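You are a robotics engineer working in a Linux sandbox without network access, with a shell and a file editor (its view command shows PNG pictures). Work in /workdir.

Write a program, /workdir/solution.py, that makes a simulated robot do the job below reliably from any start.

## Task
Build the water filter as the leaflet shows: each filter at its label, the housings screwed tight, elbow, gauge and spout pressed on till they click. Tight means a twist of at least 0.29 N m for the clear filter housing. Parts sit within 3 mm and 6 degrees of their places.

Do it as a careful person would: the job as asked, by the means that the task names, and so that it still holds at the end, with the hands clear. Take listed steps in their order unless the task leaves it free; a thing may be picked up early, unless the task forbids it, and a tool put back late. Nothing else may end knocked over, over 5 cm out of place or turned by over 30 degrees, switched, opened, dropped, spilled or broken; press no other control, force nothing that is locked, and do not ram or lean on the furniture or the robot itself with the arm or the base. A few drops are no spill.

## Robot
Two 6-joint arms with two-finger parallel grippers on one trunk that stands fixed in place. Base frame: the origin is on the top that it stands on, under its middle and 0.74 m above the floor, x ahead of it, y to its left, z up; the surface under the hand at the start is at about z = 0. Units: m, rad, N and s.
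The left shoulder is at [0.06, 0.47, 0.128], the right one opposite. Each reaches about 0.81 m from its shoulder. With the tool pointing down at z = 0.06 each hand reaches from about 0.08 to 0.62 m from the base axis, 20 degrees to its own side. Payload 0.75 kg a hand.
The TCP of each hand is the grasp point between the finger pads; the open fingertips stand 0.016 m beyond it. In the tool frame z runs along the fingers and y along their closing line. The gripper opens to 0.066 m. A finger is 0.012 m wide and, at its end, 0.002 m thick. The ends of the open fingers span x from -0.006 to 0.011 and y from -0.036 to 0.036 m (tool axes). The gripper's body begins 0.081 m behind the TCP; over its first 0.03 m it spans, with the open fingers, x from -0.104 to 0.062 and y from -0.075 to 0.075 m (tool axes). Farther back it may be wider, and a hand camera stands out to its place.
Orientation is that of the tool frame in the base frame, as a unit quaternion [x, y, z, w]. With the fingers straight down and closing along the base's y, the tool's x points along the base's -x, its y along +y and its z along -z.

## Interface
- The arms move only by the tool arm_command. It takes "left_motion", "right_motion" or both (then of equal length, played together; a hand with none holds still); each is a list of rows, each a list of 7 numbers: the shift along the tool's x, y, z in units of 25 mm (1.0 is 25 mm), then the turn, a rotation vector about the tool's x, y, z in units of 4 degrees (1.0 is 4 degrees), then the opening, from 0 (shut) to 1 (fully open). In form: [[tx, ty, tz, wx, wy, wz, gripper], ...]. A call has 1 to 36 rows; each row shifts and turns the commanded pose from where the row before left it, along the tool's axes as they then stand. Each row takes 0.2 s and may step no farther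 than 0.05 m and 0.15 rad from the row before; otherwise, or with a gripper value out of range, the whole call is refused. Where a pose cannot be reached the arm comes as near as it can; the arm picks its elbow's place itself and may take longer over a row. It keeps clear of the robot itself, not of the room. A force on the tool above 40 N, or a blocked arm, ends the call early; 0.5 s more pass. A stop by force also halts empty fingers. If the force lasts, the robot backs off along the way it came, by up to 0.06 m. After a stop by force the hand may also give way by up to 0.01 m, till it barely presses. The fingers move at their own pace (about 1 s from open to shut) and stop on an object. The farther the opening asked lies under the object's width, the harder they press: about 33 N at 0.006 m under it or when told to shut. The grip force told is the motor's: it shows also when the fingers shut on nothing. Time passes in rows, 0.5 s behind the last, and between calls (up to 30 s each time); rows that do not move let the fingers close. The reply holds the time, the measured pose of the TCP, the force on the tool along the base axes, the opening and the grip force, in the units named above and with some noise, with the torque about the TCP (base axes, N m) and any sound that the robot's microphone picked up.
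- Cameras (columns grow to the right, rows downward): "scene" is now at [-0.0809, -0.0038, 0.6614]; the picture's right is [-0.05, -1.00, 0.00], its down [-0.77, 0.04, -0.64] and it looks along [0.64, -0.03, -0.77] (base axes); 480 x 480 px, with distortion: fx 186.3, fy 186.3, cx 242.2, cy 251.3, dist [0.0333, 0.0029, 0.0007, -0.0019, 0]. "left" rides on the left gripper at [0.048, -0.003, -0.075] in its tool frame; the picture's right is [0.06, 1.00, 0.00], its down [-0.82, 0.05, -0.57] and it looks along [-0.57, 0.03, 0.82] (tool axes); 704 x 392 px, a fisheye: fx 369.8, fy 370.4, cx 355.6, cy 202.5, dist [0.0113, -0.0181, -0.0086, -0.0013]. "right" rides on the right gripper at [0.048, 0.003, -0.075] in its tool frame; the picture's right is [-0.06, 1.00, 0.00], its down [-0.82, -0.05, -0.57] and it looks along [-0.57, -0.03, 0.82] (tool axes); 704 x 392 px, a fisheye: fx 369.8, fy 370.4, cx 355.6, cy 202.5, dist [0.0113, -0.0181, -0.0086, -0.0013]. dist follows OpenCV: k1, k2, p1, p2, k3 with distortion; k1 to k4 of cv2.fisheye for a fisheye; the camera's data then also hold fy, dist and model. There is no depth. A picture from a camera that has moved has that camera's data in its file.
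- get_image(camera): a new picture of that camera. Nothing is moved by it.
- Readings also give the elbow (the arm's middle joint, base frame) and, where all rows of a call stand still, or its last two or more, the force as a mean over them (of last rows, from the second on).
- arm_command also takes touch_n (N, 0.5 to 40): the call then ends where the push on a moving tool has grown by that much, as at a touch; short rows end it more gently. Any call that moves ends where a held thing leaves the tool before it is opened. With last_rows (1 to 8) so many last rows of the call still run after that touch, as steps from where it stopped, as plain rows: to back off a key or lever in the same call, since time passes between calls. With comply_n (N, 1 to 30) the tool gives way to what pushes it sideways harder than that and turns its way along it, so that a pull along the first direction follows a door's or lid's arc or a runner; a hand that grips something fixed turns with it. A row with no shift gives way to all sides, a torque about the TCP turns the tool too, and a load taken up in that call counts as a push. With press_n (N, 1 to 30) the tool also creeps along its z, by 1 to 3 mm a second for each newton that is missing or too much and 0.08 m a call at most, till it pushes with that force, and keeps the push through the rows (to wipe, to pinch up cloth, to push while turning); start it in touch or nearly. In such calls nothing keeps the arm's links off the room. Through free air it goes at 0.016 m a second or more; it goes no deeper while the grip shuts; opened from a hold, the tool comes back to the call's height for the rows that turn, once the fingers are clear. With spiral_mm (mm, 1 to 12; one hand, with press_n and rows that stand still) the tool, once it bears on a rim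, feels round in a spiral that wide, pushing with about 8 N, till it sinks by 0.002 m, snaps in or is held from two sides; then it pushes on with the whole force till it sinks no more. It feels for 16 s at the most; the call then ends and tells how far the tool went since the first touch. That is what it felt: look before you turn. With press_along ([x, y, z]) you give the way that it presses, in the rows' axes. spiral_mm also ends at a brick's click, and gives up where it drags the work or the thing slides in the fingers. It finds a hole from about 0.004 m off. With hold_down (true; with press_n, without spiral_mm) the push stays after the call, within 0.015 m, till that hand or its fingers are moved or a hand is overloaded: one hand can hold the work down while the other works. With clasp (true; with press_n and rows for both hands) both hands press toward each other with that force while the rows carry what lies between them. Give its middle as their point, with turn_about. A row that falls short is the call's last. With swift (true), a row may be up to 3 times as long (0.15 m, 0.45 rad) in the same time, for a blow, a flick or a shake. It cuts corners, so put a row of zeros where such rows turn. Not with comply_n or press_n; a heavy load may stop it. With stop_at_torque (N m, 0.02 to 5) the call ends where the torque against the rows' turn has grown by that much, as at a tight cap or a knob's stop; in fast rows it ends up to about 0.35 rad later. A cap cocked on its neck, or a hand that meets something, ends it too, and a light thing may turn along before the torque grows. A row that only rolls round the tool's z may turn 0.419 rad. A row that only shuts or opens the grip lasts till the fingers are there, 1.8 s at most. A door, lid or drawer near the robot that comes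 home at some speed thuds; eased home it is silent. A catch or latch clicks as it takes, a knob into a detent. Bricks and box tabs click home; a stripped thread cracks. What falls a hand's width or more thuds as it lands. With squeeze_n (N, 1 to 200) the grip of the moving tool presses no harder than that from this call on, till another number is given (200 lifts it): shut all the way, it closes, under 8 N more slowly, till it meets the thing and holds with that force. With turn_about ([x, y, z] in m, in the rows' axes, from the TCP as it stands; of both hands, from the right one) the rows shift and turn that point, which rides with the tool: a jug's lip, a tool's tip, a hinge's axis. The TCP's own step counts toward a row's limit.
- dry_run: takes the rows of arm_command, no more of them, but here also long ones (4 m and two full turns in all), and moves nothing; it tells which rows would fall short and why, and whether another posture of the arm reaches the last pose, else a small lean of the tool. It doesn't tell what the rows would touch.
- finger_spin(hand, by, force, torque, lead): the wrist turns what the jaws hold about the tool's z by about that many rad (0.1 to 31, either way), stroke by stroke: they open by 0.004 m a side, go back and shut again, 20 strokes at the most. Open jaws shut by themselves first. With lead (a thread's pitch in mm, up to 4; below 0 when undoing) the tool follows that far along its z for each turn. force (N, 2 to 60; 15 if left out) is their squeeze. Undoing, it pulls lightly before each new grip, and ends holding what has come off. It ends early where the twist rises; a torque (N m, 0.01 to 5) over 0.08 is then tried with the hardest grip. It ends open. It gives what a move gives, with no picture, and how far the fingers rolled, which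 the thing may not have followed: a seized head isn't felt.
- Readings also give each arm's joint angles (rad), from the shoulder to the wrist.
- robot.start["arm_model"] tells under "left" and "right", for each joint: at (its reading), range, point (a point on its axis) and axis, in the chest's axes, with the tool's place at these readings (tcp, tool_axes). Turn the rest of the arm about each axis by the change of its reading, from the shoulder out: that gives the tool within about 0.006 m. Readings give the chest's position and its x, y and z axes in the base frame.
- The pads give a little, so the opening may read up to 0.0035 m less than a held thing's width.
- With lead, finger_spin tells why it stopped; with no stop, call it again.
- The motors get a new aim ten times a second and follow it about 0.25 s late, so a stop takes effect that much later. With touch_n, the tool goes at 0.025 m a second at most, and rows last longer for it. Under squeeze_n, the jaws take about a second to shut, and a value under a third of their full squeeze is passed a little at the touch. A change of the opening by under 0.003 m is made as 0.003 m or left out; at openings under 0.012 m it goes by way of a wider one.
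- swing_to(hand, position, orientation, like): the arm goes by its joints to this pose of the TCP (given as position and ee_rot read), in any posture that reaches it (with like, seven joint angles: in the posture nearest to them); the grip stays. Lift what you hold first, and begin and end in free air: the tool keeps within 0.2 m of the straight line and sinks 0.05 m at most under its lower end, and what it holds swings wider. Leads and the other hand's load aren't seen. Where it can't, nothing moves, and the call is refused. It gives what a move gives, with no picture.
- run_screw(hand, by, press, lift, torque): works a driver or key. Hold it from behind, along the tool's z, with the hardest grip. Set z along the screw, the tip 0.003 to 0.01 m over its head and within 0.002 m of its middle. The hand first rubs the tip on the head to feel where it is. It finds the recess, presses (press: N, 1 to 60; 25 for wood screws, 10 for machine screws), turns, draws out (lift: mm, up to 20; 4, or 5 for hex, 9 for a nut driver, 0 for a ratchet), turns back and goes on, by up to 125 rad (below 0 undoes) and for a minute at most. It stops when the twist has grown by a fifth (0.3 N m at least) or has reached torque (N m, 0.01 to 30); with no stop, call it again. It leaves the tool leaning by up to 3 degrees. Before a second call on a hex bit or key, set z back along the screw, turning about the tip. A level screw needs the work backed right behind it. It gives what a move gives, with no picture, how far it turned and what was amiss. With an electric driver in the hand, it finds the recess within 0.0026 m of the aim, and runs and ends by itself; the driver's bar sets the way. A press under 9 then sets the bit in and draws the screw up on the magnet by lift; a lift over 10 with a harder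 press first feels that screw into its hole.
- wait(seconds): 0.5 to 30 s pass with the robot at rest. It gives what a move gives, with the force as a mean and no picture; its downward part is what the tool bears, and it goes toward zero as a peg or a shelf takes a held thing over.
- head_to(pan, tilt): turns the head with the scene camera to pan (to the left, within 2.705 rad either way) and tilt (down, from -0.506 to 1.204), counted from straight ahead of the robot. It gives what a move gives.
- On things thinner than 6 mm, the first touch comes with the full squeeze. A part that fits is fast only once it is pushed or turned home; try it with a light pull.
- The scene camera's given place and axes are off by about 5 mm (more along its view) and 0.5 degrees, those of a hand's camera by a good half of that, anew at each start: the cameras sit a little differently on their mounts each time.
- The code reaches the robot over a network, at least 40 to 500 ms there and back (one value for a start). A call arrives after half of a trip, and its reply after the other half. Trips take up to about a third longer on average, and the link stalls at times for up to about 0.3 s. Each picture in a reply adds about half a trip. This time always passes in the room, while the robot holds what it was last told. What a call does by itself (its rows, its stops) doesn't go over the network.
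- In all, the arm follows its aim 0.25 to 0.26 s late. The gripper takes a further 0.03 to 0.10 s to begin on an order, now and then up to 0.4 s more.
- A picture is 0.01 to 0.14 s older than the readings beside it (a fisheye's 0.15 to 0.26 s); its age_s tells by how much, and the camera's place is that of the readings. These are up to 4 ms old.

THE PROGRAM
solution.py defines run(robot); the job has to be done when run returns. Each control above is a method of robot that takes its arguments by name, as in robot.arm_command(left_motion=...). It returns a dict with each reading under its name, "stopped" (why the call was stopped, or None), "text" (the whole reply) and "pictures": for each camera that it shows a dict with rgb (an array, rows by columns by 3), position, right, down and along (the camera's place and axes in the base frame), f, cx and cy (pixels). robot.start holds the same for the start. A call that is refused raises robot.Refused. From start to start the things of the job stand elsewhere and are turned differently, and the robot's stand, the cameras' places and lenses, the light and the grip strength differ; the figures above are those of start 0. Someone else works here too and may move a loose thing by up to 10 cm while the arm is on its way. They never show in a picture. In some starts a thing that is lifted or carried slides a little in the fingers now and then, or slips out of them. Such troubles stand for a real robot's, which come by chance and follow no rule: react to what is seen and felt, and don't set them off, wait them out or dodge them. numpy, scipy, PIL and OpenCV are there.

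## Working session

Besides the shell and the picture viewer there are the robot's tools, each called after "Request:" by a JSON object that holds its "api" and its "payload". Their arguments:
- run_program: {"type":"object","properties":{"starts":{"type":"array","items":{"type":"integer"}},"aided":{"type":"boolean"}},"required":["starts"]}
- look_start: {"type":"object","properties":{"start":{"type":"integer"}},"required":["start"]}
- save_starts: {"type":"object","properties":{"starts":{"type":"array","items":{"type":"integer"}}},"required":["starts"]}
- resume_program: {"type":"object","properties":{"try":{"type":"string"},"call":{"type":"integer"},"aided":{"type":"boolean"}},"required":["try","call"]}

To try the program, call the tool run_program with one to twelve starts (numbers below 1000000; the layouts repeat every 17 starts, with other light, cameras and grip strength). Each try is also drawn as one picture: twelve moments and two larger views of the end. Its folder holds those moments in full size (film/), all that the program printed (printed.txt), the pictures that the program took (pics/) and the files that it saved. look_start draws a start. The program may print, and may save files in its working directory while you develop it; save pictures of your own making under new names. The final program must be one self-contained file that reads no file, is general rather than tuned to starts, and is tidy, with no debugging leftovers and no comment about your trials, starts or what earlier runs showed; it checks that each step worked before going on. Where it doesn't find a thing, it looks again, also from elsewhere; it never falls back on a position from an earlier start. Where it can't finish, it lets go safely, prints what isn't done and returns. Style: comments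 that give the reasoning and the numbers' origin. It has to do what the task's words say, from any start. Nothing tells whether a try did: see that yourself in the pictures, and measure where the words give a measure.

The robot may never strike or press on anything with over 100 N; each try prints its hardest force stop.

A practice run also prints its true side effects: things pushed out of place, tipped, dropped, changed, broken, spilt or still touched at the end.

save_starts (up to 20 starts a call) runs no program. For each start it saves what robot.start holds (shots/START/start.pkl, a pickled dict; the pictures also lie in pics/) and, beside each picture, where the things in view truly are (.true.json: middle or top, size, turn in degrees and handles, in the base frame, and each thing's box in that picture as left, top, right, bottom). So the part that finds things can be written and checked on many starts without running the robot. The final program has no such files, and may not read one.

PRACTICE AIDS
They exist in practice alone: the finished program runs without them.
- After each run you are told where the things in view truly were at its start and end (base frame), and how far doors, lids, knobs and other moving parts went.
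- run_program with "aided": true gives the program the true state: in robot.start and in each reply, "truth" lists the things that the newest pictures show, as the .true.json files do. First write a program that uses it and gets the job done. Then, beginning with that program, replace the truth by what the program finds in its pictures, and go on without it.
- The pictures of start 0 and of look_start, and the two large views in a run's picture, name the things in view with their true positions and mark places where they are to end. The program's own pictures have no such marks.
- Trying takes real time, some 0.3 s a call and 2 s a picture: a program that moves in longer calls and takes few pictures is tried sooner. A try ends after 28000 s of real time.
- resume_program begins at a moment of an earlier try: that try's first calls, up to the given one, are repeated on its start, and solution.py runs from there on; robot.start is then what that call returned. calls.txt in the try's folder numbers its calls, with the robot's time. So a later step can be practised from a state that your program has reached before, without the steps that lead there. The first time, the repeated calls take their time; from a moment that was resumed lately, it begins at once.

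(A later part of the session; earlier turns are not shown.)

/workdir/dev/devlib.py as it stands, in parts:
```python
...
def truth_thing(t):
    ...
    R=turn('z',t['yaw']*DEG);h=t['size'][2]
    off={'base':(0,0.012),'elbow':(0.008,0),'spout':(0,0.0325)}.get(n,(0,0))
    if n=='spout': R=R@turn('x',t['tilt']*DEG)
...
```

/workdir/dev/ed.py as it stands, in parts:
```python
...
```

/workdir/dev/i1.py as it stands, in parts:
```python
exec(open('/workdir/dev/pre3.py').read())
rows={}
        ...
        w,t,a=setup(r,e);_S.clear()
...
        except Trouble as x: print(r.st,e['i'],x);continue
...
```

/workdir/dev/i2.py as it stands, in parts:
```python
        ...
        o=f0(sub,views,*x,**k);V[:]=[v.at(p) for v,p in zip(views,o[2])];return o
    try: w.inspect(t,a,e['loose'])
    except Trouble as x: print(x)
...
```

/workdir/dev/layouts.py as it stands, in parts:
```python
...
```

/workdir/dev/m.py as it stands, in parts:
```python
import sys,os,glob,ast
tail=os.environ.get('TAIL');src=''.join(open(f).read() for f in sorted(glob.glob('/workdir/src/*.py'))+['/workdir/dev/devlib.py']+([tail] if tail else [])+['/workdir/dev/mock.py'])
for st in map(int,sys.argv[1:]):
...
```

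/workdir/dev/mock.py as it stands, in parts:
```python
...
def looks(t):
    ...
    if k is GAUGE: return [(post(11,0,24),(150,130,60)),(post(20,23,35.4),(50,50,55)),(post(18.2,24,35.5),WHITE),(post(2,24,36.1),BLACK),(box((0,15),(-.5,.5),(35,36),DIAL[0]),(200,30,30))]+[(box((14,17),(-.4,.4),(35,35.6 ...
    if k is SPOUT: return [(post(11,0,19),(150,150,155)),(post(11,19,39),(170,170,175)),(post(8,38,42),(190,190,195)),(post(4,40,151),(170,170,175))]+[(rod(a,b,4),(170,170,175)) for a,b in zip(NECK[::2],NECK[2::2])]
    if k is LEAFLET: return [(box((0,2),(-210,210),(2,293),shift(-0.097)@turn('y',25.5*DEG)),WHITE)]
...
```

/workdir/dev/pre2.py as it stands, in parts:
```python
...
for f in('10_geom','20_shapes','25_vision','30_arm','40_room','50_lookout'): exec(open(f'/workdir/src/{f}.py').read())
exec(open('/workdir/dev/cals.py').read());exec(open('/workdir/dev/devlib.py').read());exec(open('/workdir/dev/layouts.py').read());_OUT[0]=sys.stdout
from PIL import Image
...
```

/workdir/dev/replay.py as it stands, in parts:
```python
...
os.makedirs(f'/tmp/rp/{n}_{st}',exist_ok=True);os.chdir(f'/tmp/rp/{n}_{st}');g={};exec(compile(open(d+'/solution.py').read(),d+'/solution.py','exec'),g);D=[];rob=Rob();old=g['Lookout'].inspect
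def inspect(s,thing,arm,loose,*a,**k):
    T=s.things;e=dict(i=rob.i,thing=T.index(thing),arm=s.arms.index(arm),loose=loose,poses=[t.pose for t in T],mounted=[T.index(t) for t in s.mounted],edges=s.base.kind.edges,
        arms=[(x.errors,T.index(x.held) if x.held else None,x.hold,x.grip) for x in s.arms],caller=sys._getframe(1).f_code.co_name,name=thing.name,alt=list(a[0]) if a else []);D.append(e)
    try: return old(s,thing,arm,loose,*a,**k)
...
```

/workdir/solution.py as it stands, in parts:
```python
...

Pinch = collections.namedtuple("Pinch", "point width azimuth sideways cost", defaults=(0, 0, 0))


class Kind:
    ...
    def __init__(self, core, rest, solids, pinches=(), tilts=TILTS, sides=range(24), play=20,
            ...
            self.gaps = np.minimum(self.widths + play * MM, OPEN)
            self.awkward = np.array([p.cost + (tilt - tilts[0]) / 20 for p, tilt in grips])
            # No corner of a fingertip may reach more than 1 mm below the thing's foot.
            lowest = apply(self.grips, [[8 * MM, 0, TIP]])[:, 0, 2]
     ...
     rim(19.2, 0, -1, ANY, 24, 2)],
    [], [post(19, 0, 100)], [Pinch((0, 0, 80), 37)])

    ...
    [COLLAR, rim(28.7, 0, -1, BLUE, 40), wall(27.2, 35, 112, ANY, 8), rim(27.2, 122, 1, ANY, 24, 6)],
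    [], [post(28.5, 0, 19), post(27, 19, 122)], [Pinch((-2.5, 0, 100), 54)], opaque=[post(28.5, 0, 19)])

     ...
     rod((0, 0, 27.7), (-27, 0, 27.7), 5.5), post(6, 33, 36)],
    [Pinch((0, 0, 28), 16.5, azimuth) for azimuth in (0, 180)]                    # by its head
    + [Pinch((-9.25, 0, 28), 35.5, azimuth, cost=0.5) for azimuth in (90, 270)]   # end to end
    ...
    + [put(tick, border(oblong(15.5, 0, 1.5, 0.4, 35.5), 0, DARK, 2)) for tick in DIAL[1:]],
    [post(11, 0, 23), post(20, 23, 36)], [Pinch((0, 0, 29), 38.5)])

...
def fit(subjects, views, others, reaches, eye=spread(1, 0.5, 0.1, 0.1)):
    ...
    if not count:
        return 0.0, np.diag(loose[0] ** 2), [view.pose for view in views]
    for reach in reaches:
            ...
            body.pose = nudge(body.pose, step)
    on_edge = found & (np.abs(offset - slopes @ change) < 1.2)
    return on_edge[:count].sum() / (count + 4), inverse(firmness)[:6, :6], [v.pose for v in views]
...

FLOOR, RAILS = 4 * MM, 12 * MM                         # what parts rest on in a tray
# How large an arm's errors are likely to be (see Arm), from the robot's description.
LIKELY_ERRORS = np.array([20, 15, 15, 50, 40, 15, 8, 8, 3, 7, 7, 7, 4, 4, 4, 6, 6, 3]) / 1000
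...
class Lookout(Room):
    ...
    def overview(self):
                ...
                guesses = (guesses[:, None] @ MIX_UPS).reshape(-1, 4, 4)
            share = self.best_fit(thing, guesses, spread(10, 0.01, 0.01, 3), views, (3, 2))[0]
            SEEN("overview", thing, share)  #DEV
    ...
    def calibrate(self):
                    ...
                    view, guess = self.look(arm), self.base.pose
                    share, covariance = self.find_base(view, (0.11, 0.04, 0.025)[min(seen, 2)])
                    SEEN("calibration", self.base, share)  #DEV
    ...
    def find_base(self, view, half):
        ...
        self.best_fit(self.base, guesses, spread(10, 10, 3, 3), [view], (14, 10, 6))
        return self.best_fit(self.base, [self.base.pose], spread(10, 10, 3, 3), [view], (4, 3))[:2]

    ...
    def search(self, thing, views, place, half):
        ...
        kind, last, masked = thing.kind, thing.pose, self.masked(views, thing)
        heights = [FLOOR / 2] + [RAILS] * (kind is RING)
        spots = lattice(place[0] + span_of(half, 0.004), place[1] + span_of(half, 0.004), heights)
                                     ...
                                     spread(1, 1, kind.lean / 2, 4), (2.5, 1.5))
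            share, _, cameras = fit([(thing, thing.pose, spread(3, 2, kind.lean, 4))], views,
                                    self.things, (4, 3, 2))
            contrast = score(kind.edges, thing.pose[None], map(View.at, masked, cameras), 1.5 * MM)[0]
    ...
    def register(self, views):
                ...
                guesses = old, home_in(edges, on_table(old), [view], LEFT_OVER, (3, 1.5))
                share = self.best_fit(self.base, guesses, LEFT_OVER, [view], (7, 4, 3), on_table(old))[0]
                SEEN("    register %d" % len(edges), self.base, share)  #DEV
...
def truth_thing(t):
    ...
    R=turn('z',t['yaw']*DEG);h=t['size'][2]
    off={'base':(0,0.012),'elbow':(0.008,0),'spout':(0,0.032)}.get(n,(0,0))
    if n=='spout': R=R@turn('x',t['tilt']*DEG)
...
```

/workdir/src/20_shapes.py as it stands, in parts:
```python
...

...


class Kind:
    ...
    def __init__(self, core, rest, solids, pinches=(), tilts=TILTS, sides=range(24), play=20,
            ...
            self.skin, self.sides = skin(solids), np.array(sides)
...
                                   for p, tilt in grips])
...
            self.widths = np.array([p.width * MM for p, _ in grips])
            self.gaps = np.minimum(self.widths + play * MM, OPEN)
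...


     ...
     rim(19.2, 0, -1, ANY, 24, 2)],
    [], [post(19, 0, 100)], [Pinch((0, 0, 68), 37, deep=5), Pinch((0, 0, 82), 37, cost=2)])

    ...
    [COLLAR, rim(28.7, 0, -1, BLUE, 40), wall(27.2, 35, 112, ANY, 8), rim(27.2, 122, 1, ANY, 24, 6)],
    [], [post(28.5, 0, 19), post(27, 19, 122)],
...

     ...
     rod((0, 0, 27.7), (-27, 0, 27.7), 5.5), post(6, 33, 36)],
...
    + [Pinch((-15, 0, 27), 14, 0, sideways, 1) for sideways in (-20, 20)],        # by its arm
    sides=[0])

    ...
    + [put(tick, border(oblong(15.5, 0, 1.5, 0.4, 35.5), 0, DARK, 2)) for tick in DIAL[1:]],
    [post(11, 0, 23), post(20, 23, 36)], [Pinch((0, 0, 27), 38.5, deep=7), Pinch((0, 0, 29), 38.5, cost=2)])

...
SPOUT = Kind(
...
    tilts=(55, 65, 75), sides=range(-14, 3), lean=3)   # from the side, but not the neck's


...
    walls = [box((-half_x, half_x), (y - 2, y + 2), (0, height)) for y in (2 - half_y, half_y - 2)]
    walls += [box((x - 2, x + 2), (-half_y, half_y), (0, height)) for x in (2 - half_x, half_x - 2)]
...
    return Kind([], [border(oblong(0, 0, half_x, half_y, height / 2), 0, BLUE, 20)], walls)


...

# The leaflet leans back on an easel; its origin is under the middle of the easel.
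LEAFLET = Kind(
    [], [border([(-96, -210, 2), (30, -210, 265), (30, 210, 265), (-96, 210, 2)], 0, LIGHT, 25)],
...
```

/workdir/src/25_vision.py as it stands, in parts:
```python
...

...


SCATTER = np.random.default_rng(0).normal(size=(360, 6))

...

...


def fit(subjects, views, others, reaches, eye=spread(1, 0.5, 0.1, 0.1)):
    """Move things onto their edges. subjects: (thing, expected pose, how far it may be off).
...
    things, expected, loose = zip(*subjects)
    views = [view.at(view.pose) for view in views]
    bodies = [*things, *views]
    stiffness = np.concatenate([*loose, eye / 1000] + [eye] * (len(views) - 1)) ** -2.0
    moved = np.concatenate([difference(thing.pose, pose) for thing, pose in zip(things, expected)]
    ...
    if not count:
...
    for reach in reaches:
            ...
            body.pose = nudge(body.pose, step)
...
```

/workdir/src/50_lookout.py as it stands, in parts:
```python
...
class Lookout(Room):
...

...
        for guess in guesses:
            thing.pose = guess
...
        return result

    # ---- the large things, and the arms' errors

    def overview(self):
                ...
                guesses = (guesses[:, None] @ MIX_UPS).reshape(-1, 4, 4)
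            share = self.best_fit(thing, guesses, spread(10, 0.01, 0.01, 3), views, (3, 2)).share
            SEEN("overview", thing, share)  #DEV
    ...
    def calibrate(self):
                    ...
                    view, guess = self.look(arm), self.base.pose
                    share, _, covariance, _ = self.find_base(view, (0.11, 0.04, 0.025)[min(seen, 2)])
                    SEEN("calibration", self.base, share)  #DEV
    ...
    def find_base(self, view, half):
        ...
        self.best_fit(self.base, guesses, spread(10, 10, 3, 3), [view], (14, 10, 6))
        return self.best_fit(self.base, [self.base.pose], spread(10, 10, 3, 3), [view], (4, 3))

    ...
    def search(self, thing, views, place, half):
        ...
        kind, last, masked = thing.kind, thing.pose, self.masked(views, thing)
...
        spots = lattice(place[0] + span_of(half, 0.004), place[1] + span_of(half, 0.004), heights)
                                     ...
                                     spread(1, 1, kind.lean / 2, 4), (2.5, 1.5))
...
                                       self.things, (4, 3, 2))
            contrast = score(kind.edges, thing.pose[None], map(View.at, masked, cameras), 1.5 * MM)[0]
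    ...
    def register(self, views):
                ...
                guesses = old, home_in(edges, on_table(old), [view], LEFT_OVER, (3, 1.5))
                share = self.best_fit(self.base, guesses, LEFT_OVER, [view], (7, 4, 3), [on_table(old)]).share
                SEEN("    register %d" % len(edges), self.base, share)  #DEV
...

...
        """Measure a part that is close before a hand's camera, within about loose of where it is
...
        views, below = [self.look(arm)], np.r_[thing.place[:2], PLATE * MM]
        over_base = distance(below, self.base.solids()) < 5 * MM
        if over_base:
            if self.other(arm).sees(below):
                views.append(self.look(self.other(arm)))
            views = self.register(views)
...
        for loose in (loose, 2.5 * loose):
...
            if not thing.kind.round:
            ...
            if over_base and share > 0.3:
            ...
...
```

```bash
cd /workdir && cp -r src /tmp/src_019 && cat > /tmp/e.py <<'EOF'
exec(open('dev/ed.py').read())
# ---- shapes
sub('20','''Pinch = collections.namedtuple("Pinch", "point width azimuth sideways cost", defaults=(0, 0, 0))
''','''# deep: how far the pads' ends reach past the point; floor: the lowest a fingertip may come.
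Pinch = collections.namedtuple("Pinch", "point width azimuth sideways cost deep floor",
                               defaults=(0, 0, 0, 0, -1.5))
''')
between('20','            self.grips = np.array([pinch(p.point','            self.widths','''            self.grips = np.array([pinch(p.point, p.azimuth, tilt, p.sideways) @ shift(z=p.deep * MM)
                                   for p, tilt in grips])
            lowest = apply(self.grips, [[11 * MM, 0, TIP]])[:, 0, 2]
            self.grips[:, 2, 3] += np.maximum([p.floor * MM for p, _ in grips] - lowest, 0)
''')
between('20','            # No corner of a fingertip','\n\nPLATE','')
sub('20','[Pinch((0, 0, 80), 37)]','[Pinch((0, 0, 68), 37, deep=5), Pinch((0, 0, 82), 37, cost=2)]')
sub('20','''    [], [post(28.5, 0, 19), post(27, 19, 122)], [Pinch((-2.5, 0, 100), 54)], opaque=[post(28.5, 0, 19)])''',
'''    [], [post(28.5, 0, 19), post(27, 19, 122)],
    [Pinch((-2.5, 0, 88), 54, deep=5), Pinch((-2.5, 0, 100), 54, cost=2)], opaque=[post(28.5, 0, 19)])''')
between('20','    [Pinch((0, 0, 28), 16.5, azimuth)','    sides=[0])','''    [Pinch((0, 0, 26), 16.5, azimuth, floor=21.5) for azimuth in (0, 180)]        # by its head
    + [Pinch((-9.25, 0, 28), 35.5, azimuth, cost=0.5, floor=21.5) for azimuth in (90, 270)]
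    + [Pinch((-15, 0, 27), 14, 0, sideways, 1) for sideways in (-20, 20)],        # by its arm
''')
sub('20','[Pinch((0, 0, 29), 38.5)]','[Pinch((0, 0, 27), 38.5, deep=7), Pinch((0, 0, 29), 38.5, cost=2)]')
between('20','NECK = [','\n\ndef tray','''NECK = [(0, -35 + 35 * np.cos(a), 150 + 35 * np.sin(a)) for a in np.linspace(0, np.pi, 29)]
NECK += [(0, -70, z) for z in (146, 143, 140, 137)]
STEM = [post(11, 0, 39), post(8, 39, 42), post(4, 42, 150)]
SPOUT = Kind(
    [wall(11, 3, 36, ANY, 8), rim(11, 0, -1, ANY, 16), rim(11, 19, -1, ANY, 16), rim(11, 39, 0, ANY, 16),
     rim(8, 42, 0, ANY, 16), wall(4, 48, 146, ANY, 20)],
    [tube(NECK, 4, ANY), put(shift(y=-70 * MM), rim(4, 135, -1, ANY, 6))],
    STEM + [rod(a, b, 4) for a, b in zip(NECK[::4], NECK[4::4])],
    [Pinch((0, 0, z), 8, cost=cost, deep=6) for z, cost in ((58, 0), (100, 1.5), (138, 2.5))],
    tilts=(55, 65, 75), sides=range(-14, 3), lean=3)   # from the side, but not the neck's
''')
between('20','def tray(','\n# The leaflet leans','''def tray(half_x, half_y, height, rails=()):
    walls = [box((-half_x, half_x), (y - 2, y + 2), (0, height)) for y in (2 - half_y, half_y - 2)]
    walls += [box((x - 2, x + 2), (-half_y, half_y), (0, height)) for x in (2 - half_x, half_x - 2)]
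    walls += [box((x - 3, x + 3), (-81, -15), (0, RAILS)) for x in rails]
    return Kind([], [border(oblong(0, 0, half_x, half_y, height / 2), 0, BLUE, 20)], walls)


FLOOR, RAILS = 4, 12                                   # what parts rest on in a tray
LEFT_TRAY, RIGHT_TRAY = tray(140, 110, 13, (-100, -80, -10, 10, 80, 100)), tray(140, 100, 20)
''')
sub('50','''FLOOR, RAILS = 4 * MM, 12 * MM                         # what parts rest on in a tray
''','')
sub('50','heights = [FLOOR / 2] + [RAILS] * (kind is RING)','heights = [FLOOR / 2 * MM] + [RAILS * MM] * (kind is RING)')
sub('20','''            self.awkward = np.array([p.cost + (tilt - tilts[0]) / 20 for p, tilt in grips])
''','''            self.tilted = np.array([(tilt - tilts[0]) / 20 for _, tilt in grips])
            self.awkward = self.tilted + [p.cost for p, _ in grips]
''')
# ---- vision
sub('25','''def fit(subjects''','''# share: how much of the visible outline lies on an edge; evidence: how many samples do, less half
# of all (clutter gives up to that); covariance: of the pose; cameras: their poses after the fit.
Fit = collections.namedtuple("Fit", "share evidence covariance cameras")


def fit(subjects''')
sub('25','''    The first camera is taken as right; the others may be off by eye.

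    Gives, for the first thing, the share of its visible outline that lies on an edge and its
    pose's covariance; and the cameras' poses.
    """''','''    The first camera is taken as right; the others may be off by eye. Gives the first thing's Fit."""''')
sub('25','return 0.0, np.diag(loose[0] ** 2), [view.pose for view in views]','return Fit(0.0, 0.0, np.diag(loose[0] ** 2), [view.pose for view in views])')
between('25','    on_edge = found &',None,'''    on_edge = (found & (np.abs(offset - slopes @ change) < 1.2))[:count].sum()
    return Fit(on_edge / (count + 4), on_edge - count / 2, inverse(firmness)[:6, :6],
               [view.pose for view in views])


''')
between('50','    def best_fit','    # ---- the large things','''    def best_fit(self, thing, guesses, loose, views, reaches, expected=()):
        """Fit from each guess, leave the thing at the best result and give that Fit. If poses are
        expected, a result needs the more evidence the farther it is from the nearest of them."""
        best = -np.inf
        for guess in guesses:
            thing.pose = guess
            prior = min(expected, key=lambda pose: norm(difference(guess, pose) / loose), default=guess)
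            result = fit([(thing, prior, loose)], views, self.things, reaches)
            merit = result.evidence - 4 * np.log1p(norm(difference(thing.pose, prior) / loose) ** 2 / 6)
            if merit > best:
                best, chosen = merit, (result, thing.pose)
        result, thing.pose = chosen
        return result

''')
sub('50','views, (3, 2))[0]','views, (3, 2)).share')
sub('50','share, covariance = self.find_base','share, _, covariance, _ = self.find_base')
sub('50','[view], (4, 3))[:2]','[view], (4, 3))')
sub('50','''            share, _, cameras = fit([(thing, thing.pose, spread(3, 2, kind.lean, 4))], views,
                                    self.things, (4, 3, 2))''','''            share, _, _, cameras = fit([(thing, thing.pose, spread(3, 2, kind.lean, 4))], views,
                                       self.things, (4, 3, 2))''')
sub('50','(7, 4, 3), on_table(old))[0]','(7, 4, 3), [on_table(old)]).share')
between('50','    def inspect',None,'''    def inspect(self, thing, arm, loose, or_at=()):
        """Measure a part that is close before a hand's camera, within about loose of where it is
        thought to be, or of one of these other poses. Over the base, that is measured along with
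        it, so that the arms' errors drop out; there the other camera helps, if it looks that way."""
        views, below = [self.look(arm)], np.r_[thing.place[:2], PLATE * MM]
        over_base = distance(below, self.base.solids()) < 5 * MM
        if over_base:
            if self.other(arm).sees(below):
                views.append(self.look(self.other(arm)))
            views = self.register(views)
        expected = [thing.pose, *or_at]
        for loose in (loose, 2.5 * loose):
            guesses = [home_in(thing.kind.edges, pose, views, loose, (4, 2.5, 1.5)) for pose in expected]
            share = self.best_fit(thing, expected + guesses, loose, views, (7, 4, 3), expected).share
            if not thing.kind.round:
                guesses = thing.pose, best_turn(thing.kind, thing.pose, views)
                share = self.best_fit(thing, guesses, loose, views, (4, 3), expected).share
            if over_base and share > 0.3:
                old, prior = self.base.pose, nearest(expected, thing.pose, loose)
                share = fit([(thing, prior, loose), (self.base, on_table(old), LEFT_OVER)],
                            views, self.things, (5, 3), LEFT_OVER).share
                found, base, self.base.pose = thing.pose, self.base.pose, old
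                self.move_base(base)
                thing.pose = found
            SEEN("   inspect %d" % len(views), thing, share, self.base)  #DEV
            if share > 0.42:
                if arm.held is thing:
                    arm.hold = inverse(arm.tool) @ thing.pose
                return
        thing.pose = expected[0]
        self.astray.add(thing)
        raise Trouble(f"the {thing.name} isn't where it should be")
''')
sub('50','prior = min(expected, key=lambda pose: norm(difference(guess, pose) / loose), default=guess)','prior = nearest(expected, guess, loose)')
sub('25','''SCATTER =''','''def nearest(poses, pose, loose):
    return min(poses, key=lambda other: norm(difference(pose, other) / loose), default=pose)


SCATTER =''')
sub('dev/mock.py',"[(post(11,0,42),(170,170,175)),(post(4.2,40,151),(170,170,175))]+[(rod(a,b,4.2),","[(post(11,0,19),(150,150,155)),(post(11,19,39),(170,170,175)),(post(8,38,42),(190,190,195)),(post(4,40,151),(170,170,175))]+[(rod(a,b,4),")
sub('dev/devlib.py',"'spout':(0,0.032)","'spout':(0,0.0325)")
sub('dev/i1.py',"try: w.inspect(t,a,e['loose'])","""loose,alt=e['loose'],e.get('alt',[])
        if '019' in r.d:
            if e['caller']=='deliver' and loose[0]>0.0015: alt=list(shift(z=-np.array([8,16,24])*MM)@t.pose)
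            if e['caller']=='seat_ring': alt=[shift(z=w.base.place[2]+0.034-t.place[2])@t.pose]
            if t.kind is SPOUT and t in w.mounted and a.held is not t: loose=spread(3,1,4,3)
            if t.kind is SPOUT and e['caller']!='come_to' or t.kind is SPOUT and t in w.mounted: er=error(r,e,t.pose,w.base.pose,t.kind)[0];t.pose=shift(z=-er[2]*MM)@t.pose@turn('z',(2-er[3])*DEG)
        try: w.inspect(t,a,loose,alt)""")
sub('dev/i1.py',"        if r.d.endswith('019_start6') and e['name']=='spout': continue\n","")
sub('dev/replay.py',"name=thing.name)","name=thing.name,alt=list(a[0]) if a else [])")
EOF
python3 /tmp/e.py && export OMP_NUM_THREADS=1 OPENBLAS_NUM_THREADS=1 && python3 dev/i1.py 019 | cut -c1-110
```

```text
/019_start0 286 ('filter', 'held') deliver 0.83 [-1.8 -1.4  1.5  0. ] tilt 0
/019_start0 382 ('housing', 'held') deliver 0.70 [ 2.1 -5.7  1.3  0. ] tilt 0
/019_start0 396 ('housing', 'held') deliver 0.70 [ 1.4 -4.3  1.6  0. ] tilt 1
/019_start0 497 ('housing', 'held') deliver 0.84 [ 2.2 -7.3  1.3  0. ] tilt 2
/019_start0 511 ('housing', 'held') deliver 0.79 [ 1.1 -4.4  1.2  0. ] tilt 1
/019_start0 525 ('housing', 'held') deliver 0.78 [ 2.1 -4.   0.9  0. ] tilt 0
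/019_start0 634 ('housing', 'held') deliver 0.76 [ 1.3 -6.1  1.2  0. ] tilt 1
/019_start0 840 ('elbow', 'held') press_on 0.54 [-0.7 -0.9  1.5 -3.1] tilt 3
/019_start0 843 ('elbow', 'held') press_on 0.49 [-0.6 -1.6  1.2 -3. ] tilt 3
/019_start0 981 ('spout', 'held') deliver 0.67 [-3.4  1.6  2.7  0.2] tilt 2
/019_start0 985 ('spout', 'held') deliver 0.67 [ 0.3 -0.2  2.8  0.1] tilt 0
/019_start0 1015 ('spout', 'held') press_on 0.61 [-2.3 -1.5 -2.1  3.4] tilt 4
/019_start0 1029 ('spout', 'base') press_on 0.68 [-0.3 -0.5  2.5 -0.3] tilt 0
019_start11 192 ('filter', 'held') deliver 0.74 [ 0.9 -1.   2.9  0. ] tilt 0
019_start11 500 ('housing', 'held') deliver 0.71 [-0.5  3.5 -0.4  0. ] tilt 1
019_start11 504 ('housing', 'held') deliver 0.77 [-1.5  4.6 -0.8  0. ] tilt 1
019_start11 535 ('housing', 'base') come_to 0.87 [-0.7  2.1  0.5  0. ] tilt 0
019_start11 591 ('elbow', 'held') set_down 0.56 [-0.5  0.1  0.4  3.8] tilt 1
019_start11 775 ('spout', 'base') press_on 0.54 [ 8.4 -2.7  0.7 -5.5] tilt 5
019_start11 803 ('spout', 'base') press_on 0.68 [ 2.8 -0.1  0.5 -0.8] tilt 0
3 729 the gauge isn't where it should be
/019_start3 826 ('spout', 'held') deliver 0.72 [ 0.6 -0.2  2.7  2.1] tilt 0
/019_start3 831 ('spout', 'held') deliver 0.79 [ 0.2 -0.5  2.8  2. ] tilt 0
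/019_start3 840 ('spout', 'base') press_on 0.69 [-0.4 -0.6  3.2  0.2] tilt 5
/019_start3 858 ('spout', 'held') press_on 0.55 [-0.6 -1.8  3.   1.3] tilt 3
/019_start3 861 ('spout', 'held') press_on 0.71 [-1.4 -1.8  2.6 -0.4] tilt 2
/019_start3 864 ('spout', 'held') press_on 0.74 [-1.  -1.4  3.7 -0.4] tilt 2
/019_start6 336 ('housing', 'held') deliver 0.71 [-0.7 -2.7  0.   0. ] tilt 0
/019_start6 543 ('housing', 'held') deliver 0.76 [ 1.2 -3.8  0.4  0. ] tilt 0
/019_start6 914 ('spout', 'held') deliver 0.74 [ 1.9 -1.4  3.3  1.8] tilt 2
/019_start6 951 ('spout', 'held') press_on 0.74 [-0.2 -0.5  3.1  0.1] tilt 5
/019_start6 981 ('spout', 'held') press_on 0.73 [ 2.9  0.4  2.3 -3.3] tilt 3
/019_start6 985 ('spout', 'held') press_on 0.76 [ 3.   0.2  2.4 -3.4] tilt 3
('elbow', 'base') 20 share [54. 67.] mean [ 0.2 -0.1  1.1 -0.3] sd [0.3 0.6 0.3 0.9]
('elbow', 'held') 25 share [49. 63.] mean [ 0.2 -0.6  0.5 -0.2] sd [0.7 0.6 0.7 1.3]
('elbow', 'tray') 7 share [46. 64.] mean [-0.6  1.1  0.5  0.7] sd [0.9 0.9 1.  0.8]
('filter', 'base') 12 share [71. 81.] mean [-0.1 -0.2  0.3  0. ] sd [0.6 0.5 0.3 0. ]
('filter', 'held') 26 share [74. 82.] mean [-0.2 -0.8  0.5  0. ] sd [0.6 0.6 0.7 0. ]
('filter', 'tray') 12 share [77. 87.] mean [0.1 0.8 1.2 0. ] sd [0.7 1.3 0.6 0. ]
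('gauge', 'base') 14 share [71. 79.] mean [ 0.  -0.3  0.7 -0.2] sd [0.3 0.5 0.3 0.3]
('gauge', 'held') 21 share [67. 78.] mean [-0.1 -0.3  0.4 -0.1] sd [0.6 0.9 0.4 0.4]
('gauge', 'tray') 7 share [70. 83.] mean [0.3 0.4 0.8 0.3] sd [1.4 1.7 1.3 0.5]
('housing', 'base') 24 share [66. 78.] mean [-0.  -0.1  0.2  0. ] sd [0.7 0.6 0.3 0. ]
('housing', 'held') 52 share [62. 73.] mean [ 0.1 -0.4  0.3  0. ] sd [1.  2.2 0.6 0. ]
('housing', 'tray') 13 share [49. 74.] mean [ 1.1 -1.5 -0.1  0. ] sd [1.4 1.8 1.3 0. ]
('ring', 'base') 30 share [68. 84.] mean [-0.3 -0.1  0.4  0. ] sd [0.5 0.4 0.5 0. ]
('ring', 'held') 40 share [75. 88.] mean [-0.1 -0.   0.2  0. ] sd [0.6 0.6 0.5 0. ]
('ring', 'tray') 16 share [82. 85.] mean [ 0.8 -1.3 -0.4  0. ] sd [1.1 0.6 1.  0. ]
('spout', 'base') 16 share [54. 68.] mean [1.3 0.3 0.5 0.1] sd [2.7 1.2 1.2 1.6]
('spout', 'held') 28 share [55. 67.] mean [ 0.5 -0.4  2.1  0.8] sd [2.5 1.8 1.4 1.7]
('spout', 'tray') 4 share [63. 65.] mean [-0.8  1.9 -1.3  0.6] sd [3.9 1.4 2.2 2. ]
```

```bash
cd /workdir && cat > /tmp/x.py <<'EOF'
exec(open('/workdir/dev/pre3.py').read())
D=[]
for r in runs('019'):
    for e in cases(r):
        if e['name']!='spout' or e['j']-e['i']<2: continue
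        w,t,a=setup(r,e);er=error(r,e,t.pose,w.base.pose,t.kind)[0];t.pose=shift(z=-er[2]*MM)@t.pose@turn('z',-er[3]*DEG);V=[];f0=fit
        def fit(sub,views,*x,**k):
            o=f0(sub,views,*x,**k);V[:]=[v.at(p) for v,p in zip(views,o.cameras)];return o
        w.inspect(t,a,spread(2,2,3,2));fit=f0;er,tr=error(r,e,t.pose,w.base.pose,t.kind)
        if abs(er[3])<3: D.append((r,e,[Thing(x.name,x.kind,x.pose) for x in w.things],V))
def model(c,zn,R,r,tip):
    N=[(0,-R+R*np.cos(a),zn+R*np.sin(a)) for a in np.linspace(0,np.pi,29)]+[(0,-2*R,z) for z in np.linspace(zn-4,tip+2,4)]
    SPOUT.edges=np.vstack([wall(11,3,c-3,ANY,8),rim(11,0,-1,ANY,16),rim(11,c-20,-1,ANY,16),rim(11,c,0,ANY,16),rim(8,c+3,0,ANY,16),wall(r,50,146,ANY,20),tube(N,r,ANY),put(shift(y=-2*R*MM),rim(r,tip,-1,ANY,6))])
    SPOUT.opaque=[post(11,0,c),post(8,c,c+3),post(r,c,zn)]+[rod(a,b,r) for a,b in zip(N[::4],N[4::4])]
def ev(p):
    model(*p);o=[]
    for r,e,T,V in D:
        T=[Thing(x.name,x.kind,x.pose) for x in T];t,b=T[-1],T[0]
        s=fit([(t,t.pose,spread(2,3,2,2)),(b,on_table(b.pose),LEFT_OVER)],V,T,(5,3),LEFT_OVER).share;o.append(np.r_[s*100,error(r,e,t.pose,b.pose,SPOUT)[0][2:]])
    o=np.array(o);print(p,o.mean(0),o.std(0)[1:]);
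p0=[42,152,35,4.3,137];ev(p0)
for k,ds in((0,(-3,-1.5,1.5)),(1,(-2,2)),(2,(-1,1)),(3,(-.3,.3,.7)),(4,(-3,3))):
    for d in ds: p=list(p0);p[k]+=d;ev(p)
EOF
export OMP_NUM_THREADS=1 OPENBLAS_NUM_THREADS=1; python3 /tmp/x.py
```

```text
[42, 152, 35, 4.3, 137] [66.1  1.1  0. ] [1.4 1.1]
[39, 152, 35, 4.3, 137] [68.2  1.3 -0.2] [1.5 1.2]
[40.5, 152, 35, 4.3, 137] [65.9  0.7 -0.1] [1.3 1.3]
[43.5, 152, 35, 4.3, 137] [64.1  0.5  0.2] [1.6 1.2]
[42, 150, 35, 4.3, 137] [66.5  1.2  0. ] [1.3 1.4]
[42, 154, 35, 4.3, 137] [62.5  1.1 -0.3] [1.4 1.6]
[42, 152, 34, 4.3, 137] [66.8  1.1  0.2] [1.3 1.3]
[42, 152, 36, 4.3, 137] [63.5  1.1  0.4] [1.4 1.5]
[42, 152, 35, 4.0, 137] [65.   1.1  0.1] [1.4 1.6]
[42, 152, 35, 4.6, 137] [64.4  1.1 -0. ] [1.3 1.1]
[42, 152, 35, 5.0, 137] [57.8  1.1  0.1] [1.3 1.3]
[42, 152, 35, 4.3, 134] [65.6  1.1  0.3] [1.4 1.4]
[42, 152, 35, 4.3, 140] [66.3  1.1 -0. ] [1.4 1.2]
```

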